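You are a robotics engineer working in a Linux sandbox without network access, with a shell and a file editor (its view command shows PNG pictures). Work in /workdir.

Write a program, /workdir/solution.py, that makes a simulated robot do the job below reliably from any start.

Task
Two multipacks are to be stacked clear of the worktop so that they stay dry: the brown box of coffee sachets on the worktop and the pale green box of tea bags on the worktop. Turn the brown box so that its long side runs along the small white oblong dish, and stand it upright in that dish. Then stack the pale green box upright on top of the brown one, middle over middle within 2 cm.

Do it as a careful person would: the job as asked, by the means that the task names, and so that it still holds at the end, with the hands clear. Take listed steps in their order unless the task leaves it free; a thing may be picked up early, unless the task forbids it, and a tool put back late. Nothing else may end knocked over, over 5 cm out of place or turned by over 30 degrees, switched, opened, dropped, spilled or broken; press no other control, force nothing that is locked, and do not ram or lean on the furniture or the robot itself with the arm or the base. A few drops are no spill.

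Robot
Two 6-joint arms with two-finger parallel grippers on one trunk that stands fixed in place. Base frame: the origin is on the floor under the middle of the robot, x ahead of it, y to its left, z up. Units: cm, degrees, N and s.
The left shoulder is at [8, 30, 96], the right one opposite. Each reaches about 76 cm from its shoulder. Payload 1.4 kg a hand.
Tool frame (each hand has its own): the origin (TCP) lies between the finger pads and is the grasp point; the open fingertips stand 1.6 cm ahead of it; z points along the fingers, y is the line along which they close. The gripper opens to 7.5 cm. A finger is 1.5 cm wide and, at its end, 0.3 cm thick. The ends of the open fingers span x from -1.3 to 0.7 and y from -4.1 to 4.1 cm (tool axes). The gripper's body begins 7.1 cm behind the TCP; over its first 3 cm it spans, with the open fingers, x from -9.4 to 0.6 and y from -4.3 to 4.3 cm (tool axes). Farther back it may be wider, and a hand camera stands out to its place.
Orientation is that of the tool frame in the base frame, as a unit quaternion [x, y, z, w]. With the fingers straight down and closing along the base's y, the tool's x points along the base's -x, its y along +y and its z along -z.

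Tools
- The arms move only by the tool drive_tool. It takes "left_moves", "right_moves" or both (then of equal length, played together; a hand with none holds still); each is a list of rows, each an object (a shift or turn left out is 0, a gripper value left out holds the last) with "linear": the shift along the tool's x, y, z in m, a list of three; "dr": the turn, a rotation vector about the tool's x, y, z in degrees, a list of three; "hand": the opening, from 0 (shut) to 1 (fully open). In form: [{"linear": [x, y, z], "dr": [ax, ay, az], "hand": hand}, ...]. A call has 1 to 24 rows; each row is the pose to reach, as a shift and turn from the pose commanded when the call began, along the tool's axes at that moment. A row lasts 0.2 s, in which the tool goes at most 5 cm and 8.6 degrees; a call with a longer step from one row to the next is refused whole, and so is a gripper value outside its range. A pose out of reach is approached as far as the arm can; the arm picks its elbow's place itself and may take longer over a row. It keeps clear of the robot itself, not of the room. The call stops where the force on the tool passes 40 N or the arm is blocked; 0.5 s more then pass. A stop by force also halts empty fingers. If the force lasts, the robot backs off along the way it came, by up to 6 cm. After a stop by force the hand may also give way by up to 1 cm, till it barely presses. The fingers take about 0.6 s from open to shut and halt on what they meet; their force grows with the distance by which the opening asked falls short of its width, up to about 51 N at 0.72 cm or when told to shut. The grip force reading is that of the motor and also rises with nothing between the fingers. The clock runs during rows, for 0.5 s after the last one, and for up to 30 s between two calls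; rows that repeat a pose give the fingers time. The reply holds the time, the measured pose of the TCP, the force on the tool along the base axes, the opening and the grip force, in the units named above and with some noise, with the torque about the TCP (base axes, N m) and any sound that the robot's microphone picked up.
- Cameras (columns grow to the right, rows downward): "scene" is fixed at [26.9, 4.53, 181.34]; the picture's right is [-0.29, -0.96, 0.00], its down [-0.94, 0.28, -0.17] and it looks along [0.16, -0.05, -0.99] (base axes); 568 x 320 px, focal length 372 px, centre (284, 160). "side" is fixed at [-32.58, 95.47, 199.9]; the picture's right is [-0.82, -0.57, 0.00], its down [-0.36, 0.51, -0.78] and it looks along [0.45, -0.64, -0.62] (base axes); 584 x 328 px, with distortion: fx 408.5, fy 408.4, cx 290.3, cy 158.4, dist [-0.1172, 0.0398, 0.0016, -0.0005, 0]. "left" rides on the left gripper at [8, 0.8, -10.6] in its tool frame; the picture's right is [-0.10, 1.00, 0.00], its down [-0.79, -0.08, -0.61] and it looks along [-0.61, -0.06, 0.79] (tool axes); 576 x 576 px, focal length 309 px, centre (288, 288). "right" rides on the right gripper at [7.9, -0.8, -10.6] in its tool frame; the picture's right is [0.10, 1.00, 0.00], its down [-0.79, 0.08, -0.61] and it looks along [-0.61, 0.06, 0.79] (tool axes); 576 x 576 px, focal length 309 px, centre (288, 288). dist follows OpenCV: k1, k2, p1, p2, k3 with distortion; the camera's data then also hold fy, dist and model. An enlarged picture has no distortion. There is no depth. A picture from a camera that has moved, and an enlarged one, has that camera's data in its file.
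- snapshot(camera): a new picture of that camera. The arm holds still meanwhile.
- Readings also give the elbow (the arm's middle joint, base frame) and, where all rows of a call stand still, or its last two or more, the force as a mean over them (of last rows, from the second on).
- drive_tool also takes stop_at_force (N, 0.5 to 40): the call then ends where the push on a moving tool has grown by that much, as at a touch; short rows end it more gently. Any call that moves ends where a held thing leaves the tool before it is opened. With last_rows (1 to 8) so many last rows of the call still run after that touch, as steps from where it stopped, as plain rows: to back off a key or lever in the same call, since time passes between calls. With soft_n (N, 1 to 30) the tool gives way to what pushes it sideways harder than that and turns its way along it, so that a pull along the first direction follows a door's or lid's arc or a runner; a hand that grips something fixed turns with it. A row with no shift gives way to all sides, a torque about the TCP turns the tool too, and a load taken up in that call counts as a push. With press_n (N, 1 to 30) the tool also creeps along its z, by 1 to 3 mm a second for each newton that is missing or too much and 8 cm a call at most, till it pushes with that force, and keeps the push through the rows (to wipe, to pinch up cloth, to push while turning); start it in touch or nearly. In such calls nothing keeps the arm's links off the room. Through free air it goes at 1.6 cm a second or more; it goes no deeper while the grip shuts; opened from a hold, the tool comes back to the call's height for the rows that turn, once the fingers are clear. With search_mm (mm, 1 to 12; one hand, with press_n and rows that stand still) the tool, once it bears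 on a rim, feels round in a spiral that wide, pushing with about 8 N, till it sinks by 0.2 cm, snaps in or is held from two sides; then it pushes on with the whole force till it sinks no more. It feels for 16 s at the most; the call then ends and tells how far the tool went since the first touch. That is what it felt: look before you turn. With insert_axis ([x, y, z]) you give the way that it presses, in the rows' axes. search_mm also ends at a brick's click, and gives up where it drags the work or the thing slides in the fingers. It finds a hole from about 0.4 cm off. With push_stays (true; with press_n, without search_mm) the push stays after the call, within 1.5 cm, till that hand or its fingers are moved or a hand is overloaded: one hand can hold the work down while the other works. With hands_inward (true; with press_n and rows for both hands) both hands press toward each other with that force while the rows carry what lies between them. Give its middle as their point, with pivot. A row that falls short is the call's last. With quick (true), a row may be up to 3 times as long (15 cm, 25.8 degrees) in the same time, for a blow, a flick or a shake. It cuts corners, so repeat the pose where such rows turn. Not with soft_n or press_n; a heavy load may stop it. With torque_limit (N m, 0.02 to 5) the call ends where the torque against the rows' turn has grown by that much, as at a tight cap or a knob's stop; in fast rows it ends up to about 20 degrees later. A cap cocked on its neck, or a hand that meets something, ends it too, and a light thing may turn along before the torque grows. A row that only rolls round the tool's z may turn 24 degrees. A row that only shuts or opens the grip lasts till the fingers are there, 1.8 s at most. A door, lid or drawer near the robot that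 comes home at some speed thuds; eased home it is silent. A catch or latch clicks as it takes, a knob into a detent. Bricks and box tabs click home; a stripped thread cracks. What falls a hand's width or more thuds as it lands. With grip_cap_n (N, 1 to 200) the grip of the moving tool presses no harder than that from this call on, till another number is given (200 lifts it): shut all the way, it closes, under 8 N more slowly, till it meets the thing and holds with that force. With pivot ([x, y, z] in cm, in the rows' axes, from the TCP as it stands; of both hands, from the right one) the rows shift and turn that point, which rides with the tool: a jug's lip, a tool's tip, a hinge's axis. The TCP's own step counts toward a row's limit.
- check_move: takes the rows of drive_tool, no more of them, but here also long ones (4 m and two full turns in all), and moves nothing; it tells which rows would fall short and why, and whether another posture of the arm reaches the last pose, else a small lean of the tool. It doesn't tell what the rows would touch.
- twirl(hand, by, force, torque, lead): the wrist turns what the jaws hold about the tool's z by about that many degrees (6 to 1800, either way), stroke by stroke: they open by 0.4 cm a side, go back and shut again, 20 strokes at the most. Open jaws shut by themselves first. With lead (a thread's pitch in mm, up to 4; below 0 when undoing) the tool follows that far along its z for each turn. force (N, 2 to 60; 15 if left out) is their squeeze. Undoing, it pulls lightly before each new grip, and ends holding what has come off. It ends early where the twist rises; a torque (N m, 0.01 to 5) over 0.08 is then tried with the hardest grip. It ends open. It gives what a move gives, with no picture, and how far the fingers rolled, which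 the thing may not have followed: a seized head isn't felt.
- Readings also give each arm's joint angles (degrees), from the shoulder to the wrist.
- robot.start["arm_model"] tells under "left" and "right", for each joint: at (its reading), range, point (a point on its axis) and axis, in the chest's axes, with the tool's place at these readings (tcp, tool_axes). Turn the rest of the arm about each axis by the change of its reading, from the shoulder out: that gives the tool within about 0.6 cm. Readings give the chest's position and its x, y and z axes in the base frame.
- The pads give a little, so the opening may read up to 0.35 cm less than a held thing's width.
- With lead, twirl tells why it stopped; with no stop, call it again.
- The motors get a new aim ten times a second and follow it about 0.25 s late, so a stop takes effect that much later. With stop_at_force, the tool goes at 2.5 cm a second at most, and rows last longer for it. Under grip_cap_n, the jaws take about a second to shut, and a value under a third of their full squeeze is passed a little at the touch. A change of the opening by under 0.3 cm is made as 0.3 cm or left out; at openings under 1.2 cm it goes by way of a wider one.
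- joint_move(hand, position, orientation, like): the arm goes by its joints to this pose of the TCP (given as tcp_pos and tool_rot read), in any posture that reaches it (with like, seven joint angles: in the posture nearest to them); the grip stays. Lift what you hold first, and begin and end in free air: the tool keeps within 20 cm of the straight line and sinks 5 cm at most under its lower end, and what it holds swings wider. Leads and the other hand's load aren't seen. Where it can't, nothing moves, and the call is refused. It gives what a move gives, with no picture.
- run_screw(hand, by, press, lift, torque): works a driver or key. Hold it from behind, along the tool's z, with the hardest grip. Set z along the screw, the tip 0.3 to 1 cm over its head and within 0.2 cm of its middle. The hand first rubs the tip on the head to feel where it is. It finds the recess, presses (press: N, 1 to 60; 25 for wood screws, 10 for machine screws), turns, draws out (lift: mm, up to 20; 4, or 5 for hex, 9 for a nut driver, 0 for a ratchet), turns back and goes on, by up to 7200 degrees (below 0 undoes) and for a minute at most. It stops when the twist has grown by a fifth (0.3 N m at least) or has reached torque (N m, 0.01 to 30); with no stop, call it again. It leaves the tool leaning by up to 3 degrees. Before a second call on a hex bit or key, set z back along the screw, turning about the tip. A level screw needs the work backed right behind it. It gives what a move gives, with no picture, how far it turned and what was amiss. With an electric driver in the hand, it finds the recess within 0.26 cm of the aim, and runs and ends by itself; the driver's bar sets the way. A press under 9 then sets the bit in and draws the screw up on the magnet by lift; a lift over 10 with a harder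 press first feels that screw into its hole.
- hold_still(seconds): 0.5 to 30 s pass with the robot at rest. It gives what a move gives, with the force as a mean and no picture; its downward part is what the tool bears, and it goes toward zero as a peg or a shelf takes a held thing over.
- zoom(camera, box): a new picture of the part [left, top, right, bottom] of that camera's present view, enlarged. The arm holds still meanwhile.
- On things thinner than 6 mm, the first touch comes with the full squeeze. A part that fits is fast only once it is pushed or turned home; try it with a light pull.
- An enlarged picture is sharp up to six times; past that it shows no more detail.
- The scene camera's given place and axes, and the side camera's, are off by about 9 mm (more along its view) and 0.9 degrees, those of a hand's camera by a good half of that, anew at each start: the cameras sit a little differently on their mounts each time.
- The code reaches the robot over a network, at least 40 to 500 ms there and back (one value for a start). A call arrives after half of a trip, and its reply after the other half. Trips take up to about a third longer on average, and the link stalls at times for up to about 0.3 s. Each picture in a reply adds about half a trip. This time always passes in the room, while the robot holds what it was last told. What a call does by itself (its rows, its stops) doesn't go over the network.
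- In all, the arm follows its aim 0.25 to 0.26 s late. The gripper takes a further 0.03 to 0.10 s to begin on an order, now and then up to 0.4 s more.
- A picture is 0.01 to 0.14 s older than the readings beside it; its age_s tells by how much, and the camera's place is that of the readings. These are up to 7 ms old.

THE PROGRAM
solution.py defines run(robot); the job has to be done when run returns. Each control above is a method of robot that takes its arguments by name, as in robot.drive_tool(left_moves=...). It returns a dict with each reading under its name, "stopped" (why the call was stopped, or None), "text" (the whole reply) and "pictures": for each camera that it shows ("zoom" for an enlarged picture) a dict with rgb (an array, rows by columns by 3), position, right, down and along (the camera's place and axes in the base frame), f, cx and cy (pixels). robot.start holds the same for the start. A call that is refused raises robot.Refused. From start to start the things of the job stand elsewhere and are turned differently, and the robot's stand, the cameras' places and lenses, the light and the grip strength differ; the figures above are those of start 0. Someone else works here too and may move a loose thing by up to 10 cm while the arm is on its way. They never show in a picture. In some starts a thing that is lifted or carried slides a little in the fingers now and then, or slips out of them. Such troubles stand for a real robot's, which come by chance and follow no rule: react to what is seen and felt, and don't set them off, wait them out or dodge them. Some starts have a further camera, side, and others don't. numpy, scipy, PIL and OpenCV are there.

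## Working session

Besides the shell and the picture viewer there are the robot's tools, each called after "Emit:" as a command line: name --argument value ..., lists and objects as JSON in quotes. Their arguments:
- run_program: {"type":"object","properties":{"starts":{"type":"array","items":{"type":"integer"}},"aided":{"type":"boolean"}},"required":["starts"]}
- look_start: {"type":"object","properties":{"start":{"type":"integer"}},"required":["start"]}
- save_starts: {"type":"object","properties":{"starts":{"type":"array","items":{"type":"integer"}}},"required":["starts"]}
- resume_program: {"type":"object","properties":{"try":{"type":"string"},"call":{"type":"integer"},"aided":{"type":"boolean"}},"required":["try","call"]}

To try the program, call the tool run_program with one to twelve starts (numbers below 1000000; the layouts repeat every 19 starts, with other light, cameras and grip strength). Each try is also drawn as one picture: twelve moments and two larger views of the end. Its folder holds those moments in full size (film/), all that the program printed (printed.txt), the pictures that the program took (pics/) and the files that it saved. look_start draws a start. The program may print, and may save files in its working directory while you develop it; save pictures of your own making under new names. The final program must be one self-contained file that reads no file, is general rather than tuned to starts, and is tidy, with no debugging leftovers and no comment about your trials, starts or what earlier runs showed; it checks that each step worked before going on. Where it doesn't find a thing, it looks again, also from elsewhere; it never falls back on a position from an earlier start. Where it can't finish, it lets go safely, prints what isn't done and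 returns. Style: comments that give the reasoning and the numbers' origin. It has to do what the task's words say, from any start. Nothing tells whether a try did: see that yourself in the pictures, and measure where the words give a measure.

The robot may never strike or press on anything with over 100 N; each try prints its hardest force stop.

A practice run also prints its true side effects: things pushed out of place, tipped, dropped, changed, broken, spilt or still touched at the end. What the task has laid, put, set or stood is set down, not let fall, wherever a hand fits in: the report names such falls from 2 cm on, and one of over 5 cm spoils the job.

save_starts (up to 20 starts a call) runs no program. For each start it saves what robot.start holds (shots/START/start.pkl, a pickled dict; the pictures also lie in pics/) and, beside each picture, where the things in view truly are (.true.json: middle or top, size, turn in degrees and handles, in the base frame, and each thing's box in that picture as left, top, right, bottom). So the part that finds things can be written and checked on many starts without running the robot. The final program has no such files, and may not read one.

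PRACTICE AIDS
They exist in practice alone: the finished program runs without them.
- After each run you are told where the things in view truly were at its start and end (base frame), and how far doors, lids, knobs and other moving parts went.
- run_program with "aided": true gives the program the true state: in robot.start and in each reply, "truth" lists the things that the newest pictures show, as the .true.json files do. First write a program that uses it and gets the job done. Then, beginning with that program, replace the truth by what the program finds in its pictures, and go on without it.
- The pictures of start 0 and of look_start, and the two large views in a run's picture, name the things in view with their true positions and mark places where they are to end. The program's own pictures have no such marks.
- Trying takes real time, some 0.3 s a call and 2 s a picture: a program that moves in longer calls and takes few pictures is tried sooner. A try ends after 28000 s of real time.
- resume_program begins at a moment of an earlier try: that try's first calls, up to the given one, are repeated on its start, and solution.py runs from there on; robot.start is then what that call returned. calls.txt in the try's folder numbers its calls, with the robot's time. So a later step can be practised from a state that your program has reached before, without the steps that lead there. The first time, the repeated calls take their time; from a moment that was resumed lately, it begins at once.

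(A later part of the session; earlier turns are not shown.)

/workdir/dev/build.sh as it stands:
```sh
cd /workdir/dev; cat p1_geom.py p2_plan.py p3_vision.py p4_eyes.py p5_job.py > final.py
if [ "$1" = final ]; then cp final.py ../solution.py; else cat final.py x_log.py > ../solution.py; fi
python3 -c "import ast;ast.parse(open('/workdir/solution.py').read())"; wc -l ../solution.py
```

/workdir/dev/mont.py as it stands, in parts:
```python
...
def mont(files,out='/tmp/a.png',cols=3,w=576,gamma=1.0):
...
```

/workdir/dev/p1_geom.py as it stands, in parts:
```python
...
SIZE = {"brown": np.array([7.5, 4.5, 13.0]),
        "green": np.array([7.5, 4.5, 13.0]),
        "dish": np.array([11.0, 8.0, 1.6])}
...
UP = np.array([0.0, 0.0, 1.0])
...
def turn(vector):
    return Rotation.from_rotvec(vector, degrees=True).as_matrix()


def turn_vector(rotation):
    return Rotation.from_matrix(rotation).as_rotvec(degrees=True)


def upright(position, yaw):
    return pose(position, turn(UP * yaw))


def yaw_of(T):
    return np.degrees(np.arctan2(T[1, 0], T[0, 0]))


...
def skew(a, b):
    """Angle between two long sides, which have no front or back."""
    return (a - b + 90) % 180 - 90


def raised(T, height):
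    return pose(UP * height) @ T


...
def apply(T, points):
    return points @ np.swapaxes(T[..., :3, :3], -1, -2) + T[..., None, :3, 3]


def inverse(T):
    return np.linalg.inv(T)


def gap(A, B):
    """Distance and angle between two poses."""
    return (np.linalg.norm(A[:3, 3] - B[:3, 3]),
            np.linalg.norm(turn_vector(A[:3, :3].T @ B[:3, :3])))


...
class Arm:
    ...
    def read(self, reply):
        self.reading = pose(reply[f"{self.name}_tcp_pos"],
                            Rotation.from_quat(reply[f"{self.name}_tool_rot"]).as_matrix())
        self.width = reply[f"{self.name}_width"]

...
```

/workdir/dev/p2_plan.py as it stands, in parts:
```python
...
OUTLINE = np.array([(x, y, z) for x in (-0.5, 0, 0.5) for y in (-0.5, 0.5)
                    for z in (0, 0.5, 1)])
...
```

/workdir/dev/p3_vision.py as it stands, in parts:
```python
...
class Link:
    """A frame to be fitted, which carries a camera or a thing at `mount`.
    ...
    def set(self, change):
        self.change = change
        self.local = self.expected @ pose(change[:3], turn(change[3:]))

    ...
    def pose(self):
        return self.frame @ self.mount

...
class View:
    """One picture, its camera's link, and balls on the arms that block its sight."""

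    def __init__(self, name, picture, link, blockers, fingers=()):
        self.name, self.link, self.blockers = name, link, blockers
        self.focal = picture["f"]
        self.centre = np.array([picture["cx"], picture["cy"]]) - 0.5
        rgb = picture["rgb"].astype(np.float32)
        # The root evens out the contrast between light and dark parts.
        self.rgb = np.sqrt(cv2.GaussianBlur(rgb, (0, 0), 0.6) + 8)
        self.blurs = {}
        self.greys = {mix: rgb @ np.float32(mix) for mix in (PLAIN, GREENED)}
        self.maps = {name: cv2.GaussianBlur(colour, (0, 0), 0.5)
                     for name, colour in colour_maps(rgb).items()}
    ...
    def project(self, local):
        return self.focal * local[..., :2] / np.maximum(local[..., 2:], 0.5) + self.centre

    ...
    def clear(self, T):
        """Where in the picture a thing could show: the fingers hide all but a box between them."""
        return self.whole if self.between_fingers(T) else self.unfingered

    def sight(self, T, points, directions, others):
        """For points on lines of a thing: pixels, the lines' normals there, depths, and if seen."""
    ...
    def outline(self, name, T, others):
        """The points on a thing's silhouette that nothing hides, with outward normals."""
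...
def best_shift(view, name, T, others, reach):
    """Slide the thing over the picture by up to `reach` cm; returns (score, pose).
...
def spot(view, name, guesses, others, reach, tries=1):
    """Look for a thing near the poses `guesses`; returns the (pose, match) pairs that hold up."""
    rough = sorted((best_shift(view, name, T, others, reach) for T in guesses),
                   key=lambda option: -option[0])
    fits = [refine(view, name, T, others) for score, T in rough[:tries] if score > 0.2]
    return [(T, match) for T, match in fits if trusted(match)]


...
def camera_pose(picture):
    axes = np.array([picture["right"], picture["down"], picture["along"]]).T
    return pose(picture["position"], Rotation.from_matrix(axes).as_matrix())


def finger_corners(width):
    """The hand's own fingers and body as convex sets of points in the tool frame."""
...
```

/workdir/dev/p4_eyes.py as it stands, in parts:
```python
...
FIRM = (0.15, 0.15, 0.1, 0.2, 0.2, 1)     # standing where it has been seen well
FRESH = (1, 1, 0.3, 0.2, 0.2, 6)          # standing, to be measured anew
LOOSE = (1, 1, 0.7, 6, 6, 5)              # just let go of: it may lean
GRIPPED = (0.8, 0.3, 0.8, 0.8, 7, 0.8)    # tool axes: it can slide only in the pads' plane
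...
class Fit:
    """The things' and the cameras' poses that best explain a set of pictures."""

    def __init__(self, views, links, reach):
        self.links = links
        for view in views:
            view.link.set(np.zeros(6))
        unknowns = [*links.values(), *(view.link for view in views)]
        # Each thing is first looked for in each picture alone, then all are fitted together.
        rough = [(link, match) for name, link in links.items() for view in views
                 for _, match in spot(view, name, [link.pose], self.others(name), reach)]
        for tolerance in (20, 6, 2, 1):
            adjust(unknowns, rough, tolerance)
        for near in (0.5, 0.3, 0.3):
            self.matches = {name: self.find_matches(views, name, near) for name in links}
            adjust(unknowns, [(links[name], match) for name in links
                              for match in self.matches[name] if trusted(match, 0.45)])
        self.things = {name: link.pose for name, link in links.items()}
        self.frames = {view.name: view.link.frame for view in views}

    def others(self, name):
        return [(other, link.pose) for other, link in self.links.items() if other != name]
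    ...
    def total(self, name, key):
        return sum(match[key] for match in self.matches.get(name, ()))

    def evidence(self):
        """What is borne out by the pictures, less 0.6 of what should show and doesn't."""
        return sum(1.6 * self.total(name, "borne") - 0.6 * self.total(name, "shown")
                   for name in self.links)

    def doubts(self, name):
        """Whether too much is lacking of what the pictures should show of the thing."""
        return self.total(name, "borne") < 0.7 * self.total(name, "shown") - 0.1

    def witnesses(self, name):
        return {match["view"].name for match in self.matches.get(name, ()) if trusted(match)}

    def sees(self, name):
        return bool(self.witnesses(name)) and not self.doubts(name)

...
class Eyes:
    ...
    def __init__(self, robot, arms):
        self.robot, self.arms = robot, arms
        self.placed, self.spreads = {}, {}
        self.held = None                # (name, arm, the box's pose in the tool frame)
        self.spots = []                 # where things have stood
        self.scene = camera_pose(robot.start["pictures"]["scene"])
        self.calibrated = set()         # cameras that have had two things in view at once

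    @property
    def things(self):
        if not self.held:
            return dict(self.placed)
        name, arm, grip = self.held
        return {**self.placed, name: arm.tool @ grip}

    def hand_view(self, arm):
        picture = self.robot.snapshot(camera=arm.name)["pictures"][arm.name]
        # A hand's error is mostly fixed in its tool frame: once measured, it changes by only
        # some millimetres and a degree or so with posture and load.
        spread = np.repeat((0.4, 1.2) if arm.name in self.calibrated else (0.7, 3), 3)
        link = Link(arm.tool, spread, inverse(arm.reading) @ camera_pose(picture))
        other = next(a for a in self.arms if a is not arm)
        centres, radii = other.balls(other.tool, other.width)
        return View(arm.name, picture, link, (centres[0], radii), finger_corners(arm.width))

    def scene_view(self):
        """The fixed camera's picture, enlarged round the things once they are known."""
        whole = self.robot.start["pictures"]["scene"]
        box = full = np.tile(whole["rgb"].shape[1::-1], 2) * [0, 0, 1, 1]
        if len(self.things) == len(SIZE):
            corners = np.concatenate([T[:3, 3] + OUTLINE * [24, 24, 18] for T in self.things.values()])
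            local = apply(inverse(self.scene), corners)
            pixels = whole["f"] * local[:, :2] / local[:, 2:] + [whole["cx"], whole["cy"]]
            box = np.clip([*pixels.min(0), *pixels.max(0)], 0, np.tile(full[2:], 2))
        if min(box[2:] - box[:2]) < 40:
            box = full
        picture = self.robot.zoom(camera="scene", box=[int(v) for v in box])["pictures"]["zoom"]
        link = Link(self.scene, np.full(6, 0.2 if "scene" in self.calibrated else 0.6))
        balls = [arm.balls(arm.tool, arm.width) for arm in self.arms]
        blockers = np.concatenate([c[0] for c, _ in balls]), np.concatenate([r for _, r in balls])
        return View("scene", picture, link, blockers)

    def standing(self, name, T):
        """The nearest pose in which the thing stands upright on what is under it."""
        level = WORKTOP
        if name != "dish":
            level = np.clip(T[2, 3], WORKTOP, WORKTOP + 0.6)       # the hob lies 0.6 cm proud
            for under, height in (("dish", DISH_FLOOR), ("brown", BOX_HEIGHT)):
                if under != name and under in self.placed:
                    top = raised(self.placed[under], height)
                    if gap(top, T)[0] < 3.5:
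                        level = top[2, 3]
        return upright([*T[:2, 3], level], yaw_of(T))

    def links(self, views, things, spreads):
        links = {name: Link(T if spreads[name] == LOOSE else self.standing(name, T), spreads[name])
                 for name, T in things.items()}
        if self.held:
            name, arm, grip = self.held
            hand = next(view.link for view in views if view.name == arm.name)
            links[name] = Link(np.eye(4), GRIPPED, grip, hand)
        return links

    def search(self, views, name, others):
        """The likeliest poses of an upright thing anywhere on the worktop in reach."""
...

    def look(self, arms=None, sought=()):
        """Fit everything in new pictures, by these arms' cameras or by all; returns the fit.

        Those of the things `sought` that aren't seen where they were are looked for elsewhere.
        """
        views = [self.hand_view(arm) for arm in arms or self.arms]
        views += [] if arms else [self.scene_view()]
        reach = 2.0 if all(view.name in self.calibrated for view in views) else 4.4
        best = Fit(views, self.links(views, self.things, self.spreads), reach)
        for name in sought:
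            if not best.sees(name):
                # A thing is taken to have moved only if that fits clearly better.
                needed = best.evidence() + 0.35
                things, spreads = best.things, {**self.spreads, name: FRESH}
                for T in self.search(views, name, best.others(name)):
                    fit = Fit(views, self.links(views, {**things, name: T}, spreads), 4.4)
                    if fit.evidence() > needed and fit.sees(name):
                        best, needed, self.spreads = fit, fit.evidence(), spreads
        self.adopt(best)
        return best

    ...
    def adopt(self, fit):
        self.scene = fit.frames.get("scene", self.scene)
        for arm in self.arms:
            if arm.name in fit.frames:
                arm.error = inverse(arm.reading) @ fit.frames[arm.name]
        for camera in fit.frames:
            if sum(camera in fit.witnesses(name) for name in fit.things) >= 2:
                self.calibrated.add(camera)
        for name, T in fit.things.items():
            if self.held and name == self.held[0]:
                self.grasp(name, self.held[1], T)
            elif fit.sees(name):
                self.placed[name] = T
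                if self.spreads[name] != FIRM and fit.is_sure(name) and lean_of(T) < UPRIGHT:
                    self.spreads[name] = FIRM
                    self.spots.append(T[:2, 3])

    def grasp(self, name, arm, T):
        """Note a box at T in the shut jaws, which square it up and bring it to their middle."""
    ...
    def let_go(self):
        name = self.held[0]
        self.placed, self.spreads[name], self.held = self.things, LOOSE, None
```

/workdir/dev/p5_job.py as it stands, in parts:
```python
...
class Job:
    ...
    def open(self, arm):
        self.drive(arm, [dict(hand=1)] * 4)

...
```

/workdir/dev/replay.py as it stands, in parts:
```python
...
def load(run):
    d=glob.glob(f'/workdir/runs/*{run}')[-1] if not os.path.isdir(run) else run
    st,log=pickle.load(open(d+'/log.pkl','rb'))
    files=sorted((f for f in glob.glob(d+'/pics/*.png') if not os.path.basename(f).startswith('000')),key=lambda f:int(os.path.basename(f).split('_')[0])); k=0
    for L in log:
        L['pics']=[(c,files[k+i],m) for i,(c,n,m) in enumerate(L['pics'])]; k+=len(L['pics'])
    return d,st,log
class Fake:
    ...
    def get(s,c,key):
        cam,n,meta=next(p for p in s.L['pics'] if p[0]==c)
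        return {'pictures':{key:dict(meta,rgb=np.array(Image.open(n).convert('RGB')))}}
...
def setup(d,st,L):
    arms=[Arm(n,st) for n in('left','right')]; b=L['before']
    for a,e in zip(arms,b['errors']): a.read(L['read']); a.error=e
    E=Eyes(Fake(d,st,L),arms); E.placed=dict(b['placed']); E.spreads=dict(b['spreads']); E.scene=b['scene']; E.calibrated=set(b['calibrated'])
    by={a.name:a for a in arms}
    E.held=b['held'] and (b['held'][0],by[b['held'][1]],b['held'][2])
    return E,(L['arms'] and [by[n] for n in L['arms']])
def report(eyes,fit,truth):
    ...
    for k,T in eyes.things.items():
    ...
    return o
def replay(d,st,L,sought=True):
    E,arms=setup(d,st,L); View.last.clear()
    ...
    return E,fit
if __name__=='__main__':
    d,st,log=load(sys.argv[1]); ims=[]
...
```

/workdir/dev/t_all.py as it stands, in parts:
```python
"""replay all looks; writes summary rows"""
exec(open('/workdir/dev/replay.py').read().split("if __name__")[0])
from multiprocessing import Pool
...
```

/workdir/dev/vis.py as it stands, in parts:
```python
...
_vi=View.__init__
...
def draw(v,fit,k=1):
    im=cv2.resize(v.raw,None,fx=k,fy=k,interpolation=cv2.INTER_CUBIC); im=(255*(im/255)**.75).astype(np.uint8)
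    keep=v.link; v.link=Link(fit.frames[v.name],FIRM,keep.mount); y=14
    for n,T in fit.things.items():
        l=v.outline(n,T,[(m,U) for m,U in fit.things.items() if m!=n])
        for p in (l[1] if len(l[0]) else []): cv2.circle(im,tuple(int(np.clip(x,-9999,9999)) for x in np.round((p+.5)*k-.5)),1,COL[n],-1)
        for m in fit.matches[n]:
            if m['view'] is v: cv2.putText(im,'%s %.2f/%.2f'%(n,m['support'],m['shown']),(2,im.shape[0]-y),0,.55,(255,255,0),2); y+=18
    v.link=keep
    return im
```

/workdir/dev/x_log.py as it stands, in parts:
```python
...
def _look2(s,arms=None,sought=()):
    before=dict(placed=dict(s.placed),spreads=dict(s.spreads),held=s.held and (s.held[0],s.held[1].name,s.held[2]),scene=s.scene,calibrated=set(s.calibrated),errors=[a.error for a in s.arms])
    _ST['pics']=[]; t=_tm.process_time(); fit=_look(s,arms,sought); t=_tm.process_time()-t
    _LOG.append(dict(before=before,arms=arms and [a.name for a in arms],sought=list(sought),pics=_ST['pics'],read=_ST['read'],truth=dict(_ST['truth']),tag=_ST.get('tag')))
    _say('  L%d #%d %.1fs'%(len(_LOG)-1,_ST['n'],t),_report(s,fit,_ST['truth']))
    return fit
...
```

View /tmp/a.png

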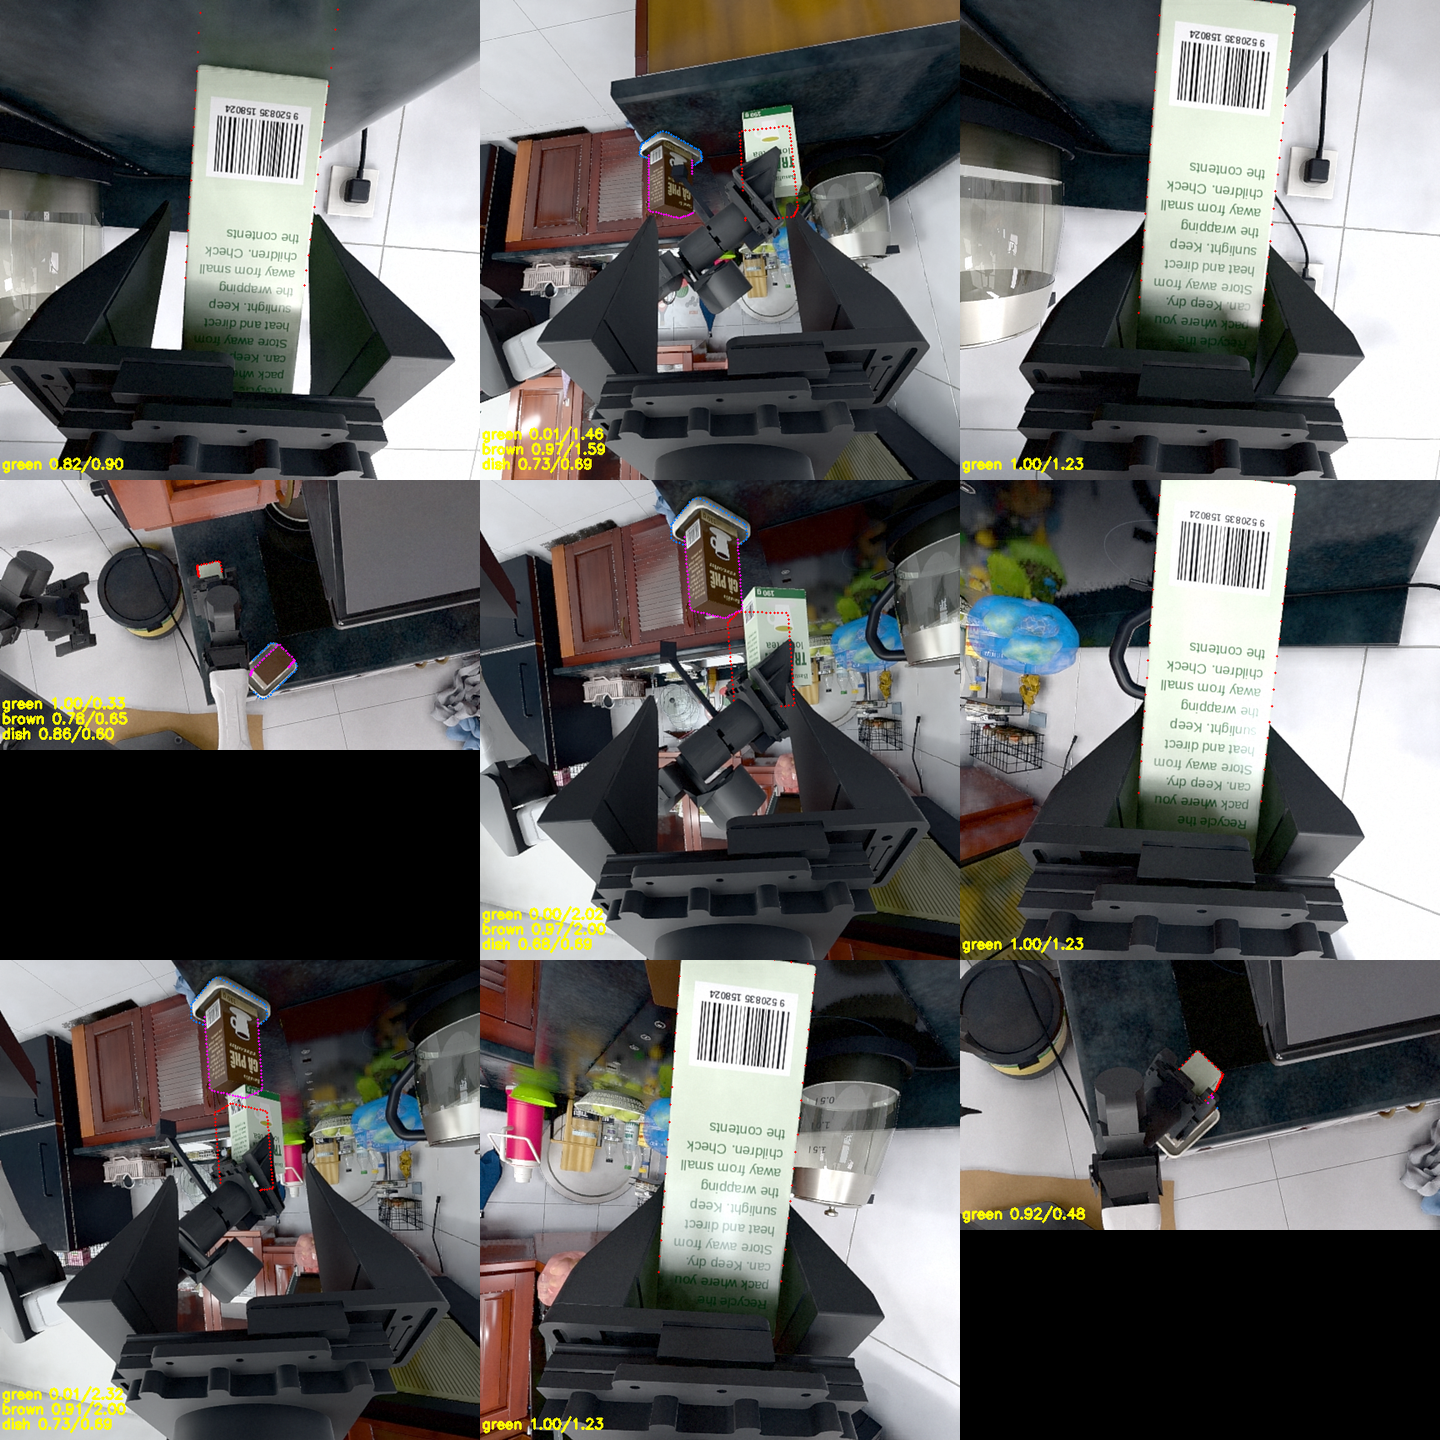

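```bash
cd /workdir/dev; cat > chain.py <<'EOF'
"""chain.py RUN first last: replay looks carrying the state on"""
exec(open('/workdir/dev/replay.py').read().split("if __name__")[0])
def chain(d,st,log,first,last):
    prev=None
    for i in range(first,last+1):
        L=log[i]; E,arms=setup(d,st,L)
        if prev:
            held=E.held and E.held[:2]
            E.placed,E.spreads,E.scene,E.calibrated=prev.placed,prev.spreads,prev.scene,prev.calibrated
            for a,b in zip(E.arms,prev.arms): a.error=b.error
            E.held=prev.held and (prev.held[0],next(a for a in E.arms if a.name==prev.held[1].name),prev.held[2])
            if held and not E.held:
                # gripped since the last look: the box keeps its place in the tool as it was then
                arm=held[1]; now=arm.reading; arm.reading=next(a for a in prev.arms if a.name==arm.name).reading
                E.grasp(held[0],arm,E.placed[held[0]]); arm.reading=now
            elif E.held and not held:
                arm=E.held[1]; now=arm.reading; arm.reading=prev.held[1].reading; E.let_go(); arm.reading=now
        if L['tag']=='survey': E.spreads={n:FRESH if s==FIRM else s for n,s in E.spreads.items()}
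        View.last.clear(); t=time.process_time(); fit=E.look(arms,L['sought']); prev=E
        yield i,L,E,fit,time.process_time()-t
if __name__=='__main__':
    d,st,log=load(sys.argv[1]); ims=[]
    for i,L,E,fit,t in chain(d,st,log,int(sys.argv[2]),int(sys.argv[3])):
        print(i,L['tag'][:5],report(E,fit,L['truth']),*[(a.name[0]+str(a.error[:3,3])+str(turn_vector(a.error[:3,:3]))) for a in E.arms if a.name in fit.frames])
        ims+=[draw(v,fit) for v in View.last.values() if len(sys.argv)>4 and v.name==sys.argv[4]]
    if ims: mont(ims,cols=min(4,len(ims)),w=400)
EOF
OMP_NUM_THREADS=1 python3 chain.py 007_start3 15 24 right
```

```text
15 relea b:lrs3.4 g:lrs2.9 d:rs1.8  g[ 1.2 -0.5 -0. ] 0 d[ 0.8 -0.5 -0. ] -1 b[ 0.9 -0.4 -0.1] 0 l[-0.4  0.8 -0.1][-1.   0.3  0.7] r[-0.9 -1.2  2.6][ 4.5  0.2 -6. ]
16 surve b:lrs4.0 g:lrs4.1 d:lrs2.1 g[ 1.3 -0.3 -0.1] -0 d[ 1.2 -0.1 -0.1] 0 b[ 1.2 -0.  -0.2] 1 l[-0.7  0.7  0.1][-1.9 -0.4  0.5] r[-0.7 -0.8  1.8][-0.1  3.1 -1.4]
17 pick b:l1.4   g:lr2.2  d:l0.5   g[1.3 0.  0.1] -0 d[ 1.1 -0.3  0.1] 1 b[ 1.3  0.1 -0.1] 0 l[-0.6  0.8 -0. ][-2.1  0.3  0.4] r[ 0.6 -2.3  1.9][ 2.   4.3 -2.4]
18 pick b:l1.2   g:lr2.2  d:l0.5   g[1.3 0.  0.1] -1 d[ 1.1 -0.5  0. ] 1 b[ 1.3  0.2 -0. ] 0 l[-0.6  0.8 -0.1][-2.1  0.2  0.3] r[ 0.5 -2.4  2. ][ 2.4  4.2 -2.8]
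19 pick b:0.0    g:r1.6   d:0.0    g[1.3 0.1 0.1] -0 d[ 1.1 -0.5  0. ] 1 b[ 1.3  0.2 -0. ] 0 r[ 0.6 -2.4  2.1][ 2.5  4.  -2.8]
20 pick b:0.0    g:r1.4   d:0.0    g[1.3 0.1 0.1] -0 d[ 1.1 -0.5  0. ] 1 b[ 1.3  0.2 -0. ] 0 r[ 0.5 -2.5  2.1][ 2.5  4.1 -2.6]
21 pick b:0.0    g:r1.4   d:0.0    g[1.3 0.1 0.1] -0 d[ 1.1 -0.5  0. ] 1 b[ 1.3  0.2 -0. ] 0 r[ 0.6 -2.5  2.1][ 2.6  4.4 -2.6]
22 pick b:0.0    g:r1.3   d:0.0    g[1.3 0.1 0.1] -0 d[ 1.1 -0.5  0. ] 1 b[ 1.3  0.2 -0. ] 0 r[ 0.6 -2.6  2. ][ 2.7  4.7 -2.6]
23 carry b:?1.0   g:lr1.5  d:l0.3   d[ 1.1 -0.5  0. ] 1 b[ 1.3  0.2 -0. ] 0 g[1.4 0.2 0.2] -1 l[-0.7  0.9 -0.7][-2.   0.3  0.2] r[ 0.5 -2.5  2.2][ 2.5  5.  -2.6]
24 surve b:ls1.9  g:lrs3.1 d:ls1.0  d[1.1 0.1 0.2] 0 b[1.1 0.2 0. ] 1 g[1.1 0.  0.1] -1 l[-0.7  0.9 -0.2][-1.6 -0.3  0.5] r[ 0.8 -2.4  2. ][ 2.2  4.6 -3. ]
```

View /tmp/a.png

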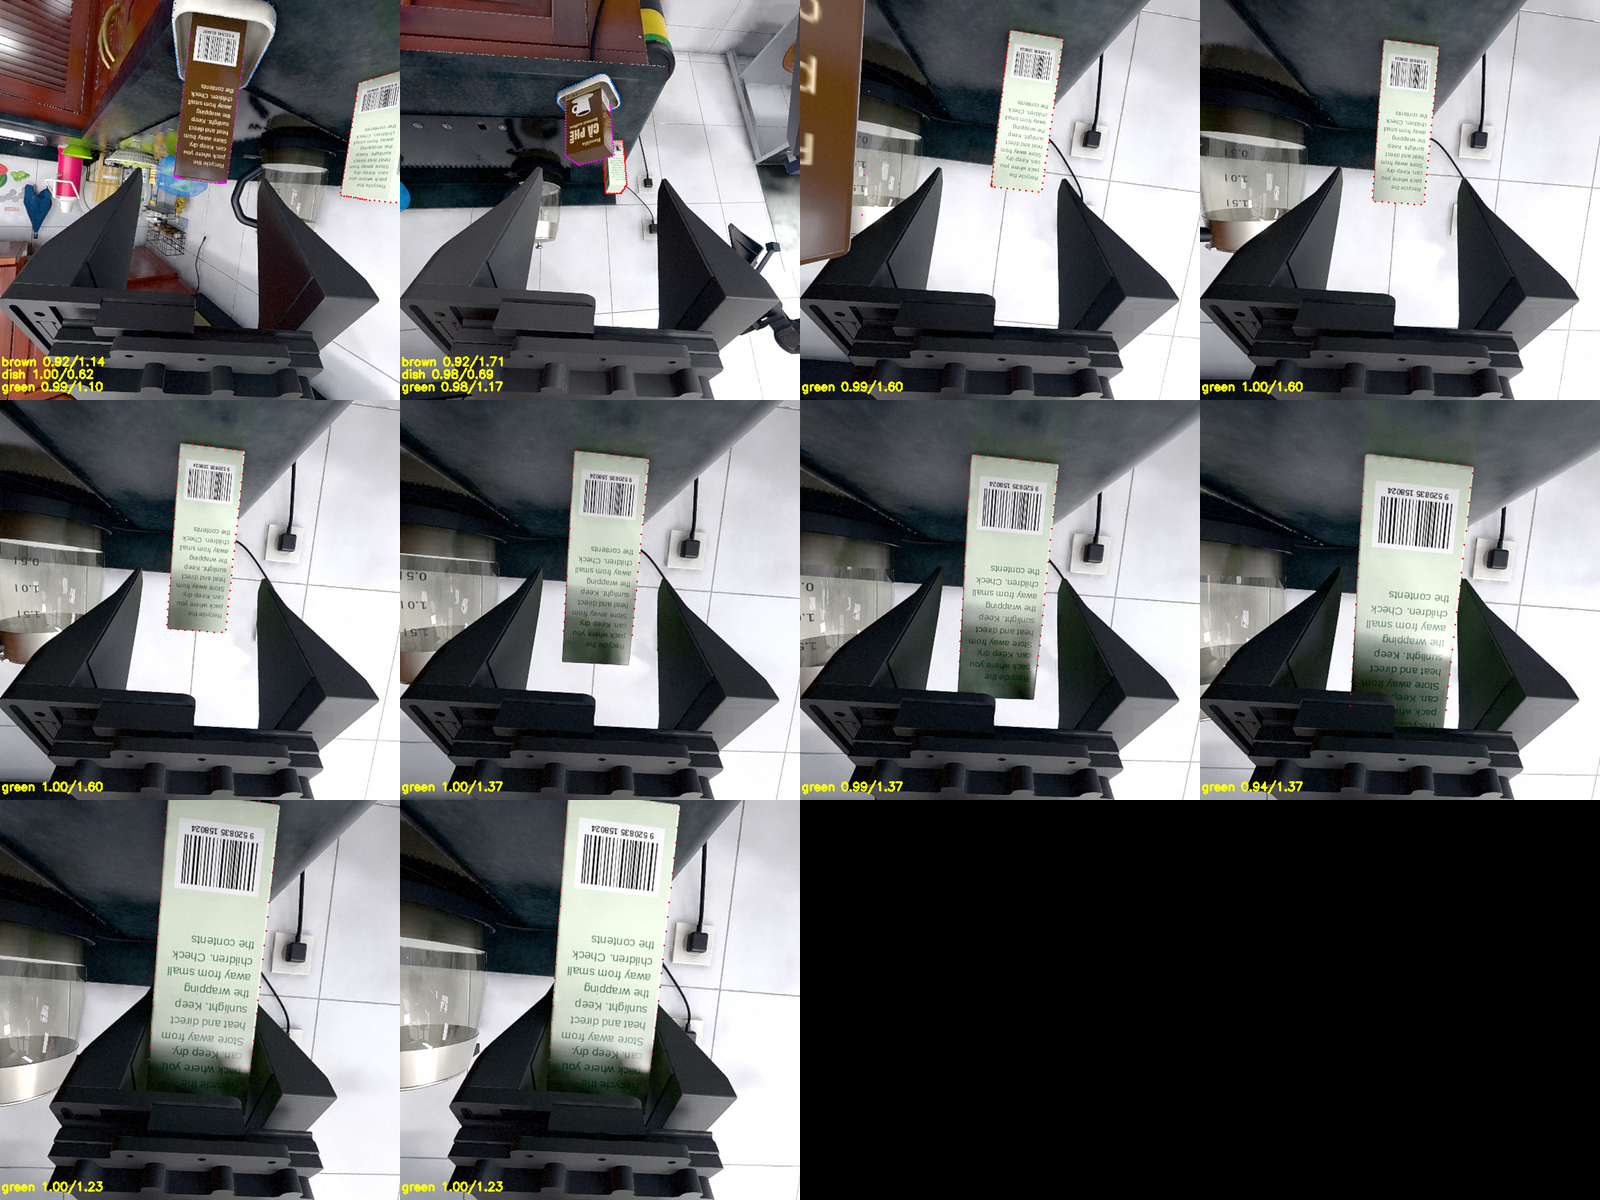

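```bash
cd /workdir/dev; cat > t_all.py <<'EOF'
"""chain-replay all looks; writes summary rows"""
exec(open('/workdir/dev/chain.py').read().split("if __name__")[0].replace('.split("','XX') if 0 else open('/workdir/dev/chain.py').read().rsplit("if __name__",1)[0])
from multiprocessing import Pool
def one(run):
    d,st,log=load(run); out=[]; last={}
    for i,L,E,fit,t in chain(d,st,log,0,len(log)-1):
        err={k:apply(T,UP[None]*SIZE[k][2]/2)[0]-L['truth'][k][0] for k,T in E.things.items() if k in L['truth']}
        yaw={k:skew(yaw_of(T),L['truth'][k][1]) for k,T in E.things.items() if k in L['truth']}
        chi={v.name:np.hypot(*(np.array(gap(v.link.expected,fit.frames[v.name]))/v.link.spread[[0,3]])) for v in View.last.values()}
        moves=[]
        for a in E.arms:
            if a.name in fit.frames:
                n=sum(a.name in fit.witnesses(k) for k in fit.things); loaded=bool(E.held and E.held[1] is a)
                if a.name in last: moves.append((*gap(last[a.name][0],a.reading),*gap(last[a.name][1],a.error),min(n,last[a.name][2]),loaded!=last[a.name][3]))
                last[a.name]=(a.reading,a.error,n,loaded)
        out.append(dict(run=run,i=i,tag=L['tag'],t=t,err=err,yaw=yaw,doubts=[k for k in fit.things if fit.doubts(k)],text=report(E,fit,L['truth']),chi=chi,moves=moves,
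            sup={(k,m['view'].name):(m['support'],m['shown']) for k in fit.matches for m in fit.matches[k]}))
    return out
if __name__=='__main__':
    runs=[os.path.basename(p) for a in sys.argv[1:] for p in sorted(glob.glob('/workdir/runs/'+a)) if os.path.exists(p+'/log.pkl')]
    with Pool(2) as p: R=[r for o in p.map(one,runs,1) for r in o]
    pickle.dump(R,open('/tmp/all.pkl','wb'))
    np.set_printoptions(precision=2)
    P=[50,90,99,100]
    print(len(R),'time',np.percentile([r['t'] for r in R],P))
    rel=lambda r: max([np.linalg.norm(a-b) for a in r['err'].values() for b in r['err'].values()]+[0])
    ry=lambda r: max([abs(a-b) for a in r['yaw'].values() for b in r['yaw'].values()]+[0])
    print('rel',np.percentile([rel(r) for r in R],P),'yaw',np.percentile([ry(r) for r in R],P),'chi',np.percentile([c for r in R for k,c in r['chi'].items() if k!='scene'],P),'scene',np.percentile([c for r in R for k,c in r['chi'].items() if k=='scene'],P))
    for k in SIZE: print(k,'support',np.percentile([v[0] for r in R for (n,c),v in r['sup'].items() if n==k and c!='scene' and v[1]>.5],[1,5,10,25,50]))
    bad=[r for r in R if r['doubts'] or rel(r)>1.2 or ry(r)>4.5 or max(r['chi'].values())>5.5]
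    print(len(bad),'bad')
    for r in bad[:int(os.environ.get('N',30))]: print(r['run'].replace('_start',':'),r['i'],r['tag'][:5],r['text'],'chi %.1f'%max(r['chi'].values()))
EOF
sed -i "2s/.*/exec(open('\/workdir\/dev\/chain.py').read().rsplit('if __name__',1)[0])/" t_all.py
N=0 OMP_NUM_THREADS=1 python3 t_all.py '00[67]*'; python3 - <<'EOF'
import pickle,numpy as np
np.set_printoptions(precision=2,suppress=True)
R=pickle.load(open('/tmp/all.pkl','rb'))
M=np.array([m for r in R for m in r['moves']],float)
x=M[:,0]+M[:,1]/2
for n in(1,2):
  for lo,hi in((0,.1),(.1,2),(2,4),(4,8),(8,16),(16,30),(30,50),(50,200)):
    s=(x>=lo)&(x<hi)&((M[:,4]>=2) if n==2 else (M[:,4]==1))&(M[:,5]==0)
    if s.sum()>2: print(n,lo,hi,s.sum(),'t',np.percentile(M[s,2],[50,90,100]),'r',np.percentile(M[s,3],[50,90,100]))
s=(M[:,5]==1)&(M[:,4]>=1); print('load',s.sum(),np.percentile(M[s,2],[50,90,100]),np.percentile(M[s,3],[50,90,100]))
EOF
```

```text
492 time [ 0.21  0.32  8.06 10.2 ]
rel [0.31 0.59 1.58 3.88] yaw [1.14 2.74 5.14 6.58] chi [0.69 2.04 3.75 7.91] scene [0.47 1.3  2.49 2.95]
brown support [0.62 0.75 0.8  0.85 0.92]
green support [0.67 0.81 0.85 0.91 0.97]
dish support [0.64 0.7  0.76 0.84 0.95]
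34 bad
1 0 0.1 3 t [0.09 0.22 0.25] r [0.26 0.39 0.42]
1 0.1 2 20 t [0.14 0.58 0.86] r [0.35 1.22 1.78]
1 2 4 131 t [0.11 0.26 0.83] r [0.43 0.9  2.53]
1 4 8 6 t [0.17 0.23 0.25] r [0.52 0.56 0.58]
1 8 16 19 t [0.33 0.6  0.89] r [1.13 2.15 2.63]
1 16 30 20 t [0.39 0.97 1.09] r [1.09 2.07 3.48]
1 30 50 30 t [0.55 1.07 1.87] r [1.67 2.86 5.5 ]
1 50 200 25 t [0.59 1.   1.21] r [1.67 2.77 6.59]
2 0 0.1 191 t [0.12 0.3  0.75] r [0.24 0.67 1.42]
2 0.1 2 63 t [0.13 0.27 1.04] r [0.23 0.71 1.99]
2 2 4 86 t [0.11 0.2  0.57] r [0.27 0.65 3.32]
2 4 8 4 t [0.24 0.4  0.42] r [0.3  0.49 0.53]
2 8 16 16 t [0.29 0.54 0.67] r [0.98 1.43 1.59]
2 16 30 89 t [0.34 0.67 0.98] r [1.03 1.64 3.37]
2 30 50 38 t [0.66 0.98 1.34] r [1.09 2.58 3.9 ]
2 50 200 9 t [0.71 1.21 1.32] r [2.79 7.42 8.91]
load 64 [0.3  0.51 0.77] [0.78 1.88 3.1 ]
```

```bash
cd /workdir/dev; python3 - <<'EOF'
s=open('p3_vision.py').read()
s=s.replace('''    """One picture, its camera's link, and balls on the arms that block its sight."""

    def __init__(self, name, picture, link, blockers, fingers=()):
        self.name, self.link, self.blockers = name, link, blockers
''','''    """One picture, its camera's link, and the arms and fingers that block its sight."""

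    def __init__(self, name, picture, link, arms, fingers=()):
        self.name, self.link = name, link
        # How far things may show from where they are expected: what the camera's likely turn
        # makes of half a metre, and a little for the thing itself.
        self.reach = 1.6 + 0.9 * link.spread[3]
        balls = [arm.balls(arm.tool, arm.width) for arm in arms]
        self.blockers = (np.concatenate([centres[0] for centres, _ in balls]),
                         np.concatenate([radii for _, radii in balls]) + 0.5)
''')
open('p3_vision.py','w').write(s)
s=open('p4_eyes.py').read()
s=s.replace('''    def __init__(self, views, links, reach):''','''    def __init__(self, views, links, slack=0):''')
s=s.replace('''                 for _, match in spot(view, name, [link.pose], self.others(name), reach)]''','''                 for _, match in spot(view, name, [link.pose], self.others(name),
                                      view.reach + slack)]''')
s=s.replace('''        self.frames = {view.name: view.link.frame for view in views}
''','''        self.frames = {view.name: view.link.frame for view in views}
        self.strain = sum(np.sum((view.link.change / view.link.spread) ** 2) for view in views)
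''')
s=s.replace('''        """What is borne out by the pictures, less 0.6 of what should show and doesn't."""
        return sum(1.6 * self.total(name, "borne") - 0.6 * self.total(name, "shown")
                   for name in self.links)''','''        """What is borne out by the pictures, less 0.6 of what should show and doesn't.

        Cameras that had to be moved by six spreads to fit take away as much as half an outline.
        """
        return sum(1.6 * self.total(name, "borne") - 0.6 * self.total(name, "shown")
                   for name in self.links) - self.strain / 72''')
s=s.replace('''        self.calibrated = set()         # cameras that have had two things in view at once
''','''        # How far each camera has gone since it last had things in view (cm, or 2 degrees).
        self.unchecked = dict(left=100, right=100, scene=100)
        self.looked_from = {arm.name: arm.reading for arm in arms}
''')
a=s.index("        # A hand's error is mostly fixed"); b=s.index("    def scene_view")
s=s[:a]+'''        # A hand's error changes with its posture: hardly over a short step, wholly over a long way.
        way = np.dot(gap(self.looked_from[arm.name], arm.reading), (1, 0.5))
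        self.looked_from[arm.name] = arm.reading
        way = self.unchecked[arm.name] = min(self.unchecked[arm.name] + way, 60)
        spread = np.repeat((0.2 + way / 120, 0.5 + way / 24), 3)
        link = Link(arm.tool, spread, inverse(arm.reading) @ camera_pose(picture))
        others = [other for other in self.arms if other is not arm]
        return View(arm.name, picture, link, others, finger_corners(arm.width))

'''+s[b:]
a=s.index('''        link = Link(self.scene, np.full(6'''); b=s.index("    def standing")
s=s[:a]+'''        spread = np.full(6, 0.2 + min(self.unchecked["scene"], 60) / 150)
        return View("scene", picture, Link(self.scene, spread), self.arms)

'''+s[b:]
s=s.replace('''    def links(self, views, things, spreads):
        links = {name: Link(T if spreads[name] == LOOSE else self.standing(name, T), spreads[name])
                 for name, T in things.items()}
        if self.held:
            name, arm, grip = self.held
            hand = next(view.link for view in views if view.name == arm.name)
            links[name] = Link(np.eye(4), GRIPPED, grip, hand)
        return links
''','''    def fit(self, views, things, spreads, slack=0):
        links = {name: Link(T if spreads[name] == LOOSE else self.standing(name, T), spreads[name])
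                 for name, T in things.items()}
        if self.held:
            name, arm, _ = self.held
            hand = next(view.link for view in views if view.name == arm.name)
            links[name] = Link(np.eye(4), GRIPPED, inverse(arm.tool) @ things[name], hand)
        return Fit(views, links, slack)
''')
a=s.index("        reach = 2.0 if all("); b=s.index("        self.adopt(best)")
s=s[:a]+'''        best = self.fit(views, self.things, self.spreads)
        if self.held and (best.doubts(self.held[0]) or not best.witnesses(self.held[0])):
            slid = [self.fit(views, {**self.things, self.held[0]: T}, self.spreads)
                    for T in self.slides(views, best.others(self.held[0]))]
            best = max([best, *slid], key=Fit.evidence)
        for name in sought:
            if not best.sees(name):
                # A thing is taken to have moved only if that fits clearly better.
                needed = best.evidence() + 0.35
                things, spreads = self.expected(best), {**self.spreads, name: FRESH}
                for T in self.search(views, name, best.others(name)):
                    fit = self.fit(views, {**things, name: T}, spreads, slack=1.6)
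                    if fit.evidence() > needed and fit.sees(name):
                        best, needed, self.spreads = fit, fit.evidence(), spreads
        # Seen square on, a box has the same outline turned either way; try the other way too.
        for name in sought:
            if name != "dish" and best.sees(name) and self.spreads[name] == FRESH:
                things = self.expected(best)
                turned = [{**things, name: things[name] @ upright((0, 0, 0), yaw)} for yaw in (-7, 7)]
                best = max([best, *(self.fit(views, each, self.spreads) for each in turned)],
                           key=Fit.evidence)
'''+s[b:]
s=s.replace('''    def look(self, arms=None''','''    def slides(self, views, others):
        """The likeliest poses of the held box if it has slid down and swung between the pads."""
        name, arm, grip = self.held
        guesses = [raised(arm.tool @ pose(rotation=turn([0, swing, 0])) @ grip, -drop)
                   for swing in range(-36, 37, 12) for drop in (0, 1.5, 3, 4.5)]
        scores = [sum(best_shift(view, name, T, others, 0.8)[0] for view in views) for T in guesses]
        return [guesses[k] for k in np.argsort(scores)[-4:]]

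    def expected(self, fit):
        """The things as a fit has them; the held one where it sits in the hand as last known."""
        if not self.held:
            return fit.things
        name, arm, _ = self.held
        return {**fit.things, name: arm.tool @ inverse(fit.frames[arm.name]) @ fit.things[name]}

    def look(self, arms=None''')
s=s.replace('''            if sum(camera in fit.witnesses(name) for name in fit.things) >= 2:
                self.calibrated.add(camera)
''','''            # Two standing things fix a camera's pose, and one does in part.
            count = sum(camera in fit.witnesses(name) for name in fit.things
                        if not self.held or (name, camera) != (self.held[0], self.held[1].name))
            self.unchecked[camera] *= max(0, 1 - count / 2)
''')
open('p4_eyes.py','w').write(s)
s=open('replay.py').read()
s=s.replace("E.calibrated=set(b['calibrated'])","E.unchecked=dict(b['unchecked']) if 'unchecked' in b else {c:15 if c in b['calibrated'] else 100 for c in E.unchecked}; E.looked_from=b.get('looked_from',E.looked_from)")
open('replay.py','w').write(s)
s=open('chain.py').read()
s=s.replace("E.placed,E.spreads,E.scene,E.calibrated=prev.placed,prev.spreads,prev.scene,prev.calibrated","E.placed,E.spreads,E.scene,E.unchecked,E.looked_from=prev.placed,prev.spreads,prev.scene,prev.unchecked,prev.looked_from")
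open('chain.py','w').write(s)
s=open('x_log.py').read()
s=s.replace("calibrated=set(s.calibrated)","unchecked=dict(s.unchecked),looked_from=dict(s.looked_from)")
open('x_log.py','w').write(s)
EOF
OMP_NUM_THREADS=1 python3 t_all.py '00[67]*'
```

```text
492 time [ 0.22  0.97  9.49 11.74]
rel [0.29 0.54 1.   1.92] yaw [ 1.12  2.87  6.74 11.74] chi [0.69 1.63 2.76 3.67] scene [0.43 1.15 2.3  2.95]
brown support [0.67 0.77 0.81 0.86 0.93]
green support [0.7  0.83 0.86 0.92 0.97]
dish support [0.62 0.69 0.75 0.85 0.95]
27 bad
007:1 11 touch b:ls2.1  g:lrs4.5 d:l?1.0  b[-0.2 -0.1  0. ] 1 d[-0.2 -0.3 -0. ] -0 g[-0.2 -0.   0. ] 1 chi 0.8
007:1 33 carry b:r2.0   g:lr3.3  d:?0.1   d[-0.3 -0.2  0.3] -1 b[-0.  -0.2  0.2] -0 g[-0.1 -0.4  0.4] 1 L3/4 chi 0.8
007:1 34 carry b:lr2.3  g:lr2.7  d:?0.1   d[-0.3 -0.2  0.3] -1 b[-0.  -0.2  0.3] -0 g[ 0.  -0.4  0.5] 1 L2/3 chi 0.9
007:1 37 touch b:rs3.2  g:lrs5.5 d:?0.5   d[-0.3 -0.2  0.3] -1 b[-0.1 -0.2  0.2] 0 g[ 0.1 -0.3  0.3] 1 chi 0.7
007:1 38 relea b:rs3.2  g:lrs6.6 d:?0.5   d[-0.3 -0.2  0.3] -1 b[-0.1 -0.3  0.2] 0 g[ 0.  -0.3  0.2] 0 chi 0.7
007:11 2 pick b:r1.3   g:r2.1   d:?0.0   g[0.6 0.3 0.3] 0 b[0.6 0.2 0. ] -1 d[ 0.6  0.3 -0. ] -1 chi 0.5
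007:2 44 touch b:r1.4   g:lrs3.0 d:rs0.7  d[0.  0.9 0.1] -0 b[ 0.3  1.2 -0. ] -4 g[0.2 1.  0.3] 2 chi 0.4
007:3 12 set_d b:lrs3.4 g:ls2.0  d:l0.5   g[ 0.5 -0.2 -0. ] 0 d[ 0.4 -1.6 -0.3] 0 b[0.3 0.3 0.1] 0 L1/2 chi 0.9
007:3 13 set_d b:lr2.9  g:ls2.0  d:l?0.5  g[ 0.5 -0.2  0. ] 0 d[ 0.4 -1.6 -0.3] 0 b[ 0.5 -0.5 -0.1] -0 chi 1.5
007:3 25 carry b:l1.4   g:lr1.7  d:l0.4   d[ 0.7 -1.6 -0.1] 2 b[ 0.5 -0.2  0.5] 0 g[ 0.5 -0.2  0.3] -1 chi 2.1
007:4 4 surve b:lrs3.8 g:lr3.3  d:lrs2.8 g[ 0.2 -0.1  0.1] 8 b[ 0.4 -0.1 -0. ] -0 d[ 0.4 -0.2  0.1] 0 chi 1.6
007:4 5 pick b:l1.1   g:lr3.1  d:l0.6   g[ 0.1 -0.2  0. ] 5 b[ 0.5 -0.1 -0. ] -0 d[ 0.3 -0.3  0. ] 1 chi 1.9
007:5 14 pick b:r1.4   g:r1.5   d:r0.8   b[ 0.3 -0.5 -0.1] 1 d[-0.  -0.3 -0. ] 1 g[0.  0.  0.1] -4 chi 0.4
007:5 15 pick b:r0.9   g:r1.3   d:r0.7   b[ 0.2 -0.5 -0.1] 1 d[ 0.  -0.4 -0. ] 1 g[0.  0.  0.1] -4 chi 0.5
007:5 16 pick b:r1.0   g:r1.1   d:r0.5   b[ 0.3 -0.5 -0.1] 1 d[-0.  -0.3 -0. ] 1 g[0.  0.  0.1] -4 chi 0.1
007:5 17 pick b:r0.8   g:r0.9   d:0.4    b[ 0.3 -0.5 -0.1] 1 d[-0.  -0.3 -0. ] 1 g[0.  0.  0.1] -3 chi 0.5
007:5 25 pick b:lr3.6  g:?0.5   d:r0.8   d[-0.3  0.1  0. ] 0 g[-0.5  0.   0. ] 1 b[-0.2  0.  -0. ] 0 chi 1.6
007:5 32 carry b:lr2.3  g:?0.1   d:r0.7   d[-0.3  0.1 -0. ] 0 g[-0.4  0.   0.1] 1 b[-0.2  0.2 -0.2] 1 L3/1 chi 1.9
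007:7 17 pick b:r1.2   g:r1.5   d:0.0    b[ 0.3  0.1 -0. ] -0 d[ 0.2  0.2 -0. ] -0 g[0.2 0.6 0. ] 4 chi 0.6
007:7 18 pick b:r1.1   g:r1.3   d:0.0    b[ 0.3  0.1 -0. ] -0 d[ 0.2  0.2 -0. ] -0 g[0.2 0.6 0. ] 6 chi 0.9
007:7 19 carry b:lr1.8  g:lr2.9  d:l1.0   d[ 0.2  0.3 -0. ] -0 g[0.1 0.5 0.1] 6 b[ 0.4  0.  -0. ] -0 chi 1.1
007:8 19 pick b:r1.3   g:r1.7   d:r0.4   b[ 0.4 -0.9 -0. ] -5 d[ 0.4 -0.4 -0. ] -0 g[ 0.4 -0.   0. ] 2 chi 1.3
007:8 20 pick b:r1.2   g:r1.5   d:r0.4   b[ 0.4 -0.9 -0. ] -6 d[ 0.5 -0.4 -0. ] 0 g[ 0.4 -0.   0. ] 4 chi 0.8
007:8 21 pick b:r1.1   g:r1.3   d:r0.2   b[ 0.4 -0.9 -0. ] -6 d[ 0.3 -0.4  0. ] -0 g[ 0.5 -0.1  0. ] 5 chi 0.9
007:8 22 pick b:r1.1   g:r0.9   d:0.1    b[ 0.4 -0.8 -0.1] -6 d[ 0.3 -0.4  0. ] -0 g[ 0.5 -0.1  0. ] 6 chi 1.1
007:8 23 carry b:lr2.2  g:lr1.7  d:l1.0   d[ 0.4 -0.3  0. ] -0 g[ 0.5 -0.2  0. ] 4 b[ 0.5 -0.6 -0.2] -1 chi 1.2
007:9 28 pick b:l0.9   g:l1.4   d:?0.0   d[-0.1 -0.2  0.1] -0 g[0.2 0.  0.1] -2 b[ 0.2 -0.1  0. ] -1 chi 0.5
```

```bash
cd /workdir/dev; python3 - <<'EOF'
s=open('p4_eyes.py').read()
s=s.replace('''        links = {name: Link(T if spreads[name] == LOOSE else self.standing(name, T), spreads[name])
                 for name, T in things.items()}
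''','''        links = {}
        for name, T in things.items():
            # One camera alone has no say against what several have agreed on.
            weight = 10 if len(views) == 1 and spreads[name] == FIRM else 1
            links[name] = Link(T if spreads[name] == LOOSE else self.standing(name, T),
                               np.divide(spreads[name], weight))
''')
open('p4_eyes.py','w').write(s)
EOF
cat > show.py <<'EOF'
"""show.py RUN:i ... chain from 0 to i and draw look i, cropped round the things"""
exec(open('/workdir/dev/chain.py').read().rsplit('if __name__',1)[0])
ims=[]
for a in sys.argv[1:]:
    run,i=a.split(':'); d,st,log=load(run); i=int(i)
    for j,L,E,fit,t in chain(d,st,log,0,i):
        if j>=i-int(os.environ.get('B',0)): print(j,L['tag'][:5],report(E,fit,L['truth']))
    for v in View.last.values():
        im=draw(v,fit,2); cam=fit.frames[v.name]@v.link.mount
        px=np.concatenate([v.project(apply(inverse(cam)@T,OUTLINE*SIZE[n])) for n,T in fit.things.items()])*2
        lo=np.clip(px.min(0)-30,0,None); hi=np.clip(px.max(0)+30,None,im.shape[1::-1]); s=int(min(max(hi-lo),min(im.shape[:2]))); c=(lo+hi)/2
        x,y=np.clip(c-s/2,0,np.array(im.shape[1::-1])-s).astype(int); im=cv2.resize(im[y:y+s,x:x+s],(520,520),interpolation=cv2.INTER_AREA)
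        for k,(n,m) in enumerate((n,m) for n in fit.matches for m in fit.matches[n] if m['view'] is v): cv2.putText(im,'%s %.2f/%.2f'%(n,m['support'],m['shown']),(2,16+18*k),0,.55,(255,255,0),2)
        ims.append(im)
mont(ims,cols=min(3,len(ims)),w=520)
EOF
B=3 OMP_NUM_THREADS=1 python3 show.py 007_start3:12 007_start4:4
```

```text
9 set_d b:lr2.9  g:ls2.0  d:l0.7   g[ 0.4 -0.4  0.1] 0 d[ 0.4 -0.4  0. ] -1 b[ 0.4 -0.8 -0. ] -1 L3/5
10 set_d b:lr2.9  g:ls2.0  d:l0.5   g[ 0.5 -0.2  0. ] 0 d[ 0.2 -0.7  0.1] -1 b[ 0.6 -0.6 -0.3] -0 L2/3
11 set_d b:lrs3.3 g:ls2.0  d:l0.6   g[ 0.5 -0.2 -0. ] 0 d[ 0.1 -0.8  0. ] -1 b[ 0.3  0.1 -0.1] -1 L2/3
12 set_d b:lrs3.3 g:ls2.0  d:l0.5   g[ 0.5 -0.1 -0. ] 0 d[ 0.3 -1.2 -0.2] 0 b[0.3 0.3 0. ] 1 L1/2
1 pick b:l1.1   g:lr2.8  d:l0.6   g[ 0.4 -0.4  0.1] 2 b[ 0.4 -0.2  0. ] -0 d[ 0.4 -0.4  0.1] 0
2 surve b:lrs3.7 g:lrs4.0 d:lrs2.8 g[ 0.2 -0.4  0.1] 0 b[ 0.2 -0.2  0.1] 0 d[ 0.2 -0.3  0.2] 1
3 pick b:l1.1   g:lr3.0  d:l0.6   g[ 0.2 -0.3  0. ] 1 b[ 0.2 -0.3  0. ] 0 d[ 0.2 -0.4  0. ] 0
4 surve b:lrs3.8 g:lr3.3  d:lrs2.8 g[ 0.2 -0.1  0.1] 8 b[ 0.4 -0.1 -0. ] -0 d[ 0.4 -0.2  0.1] 0
```

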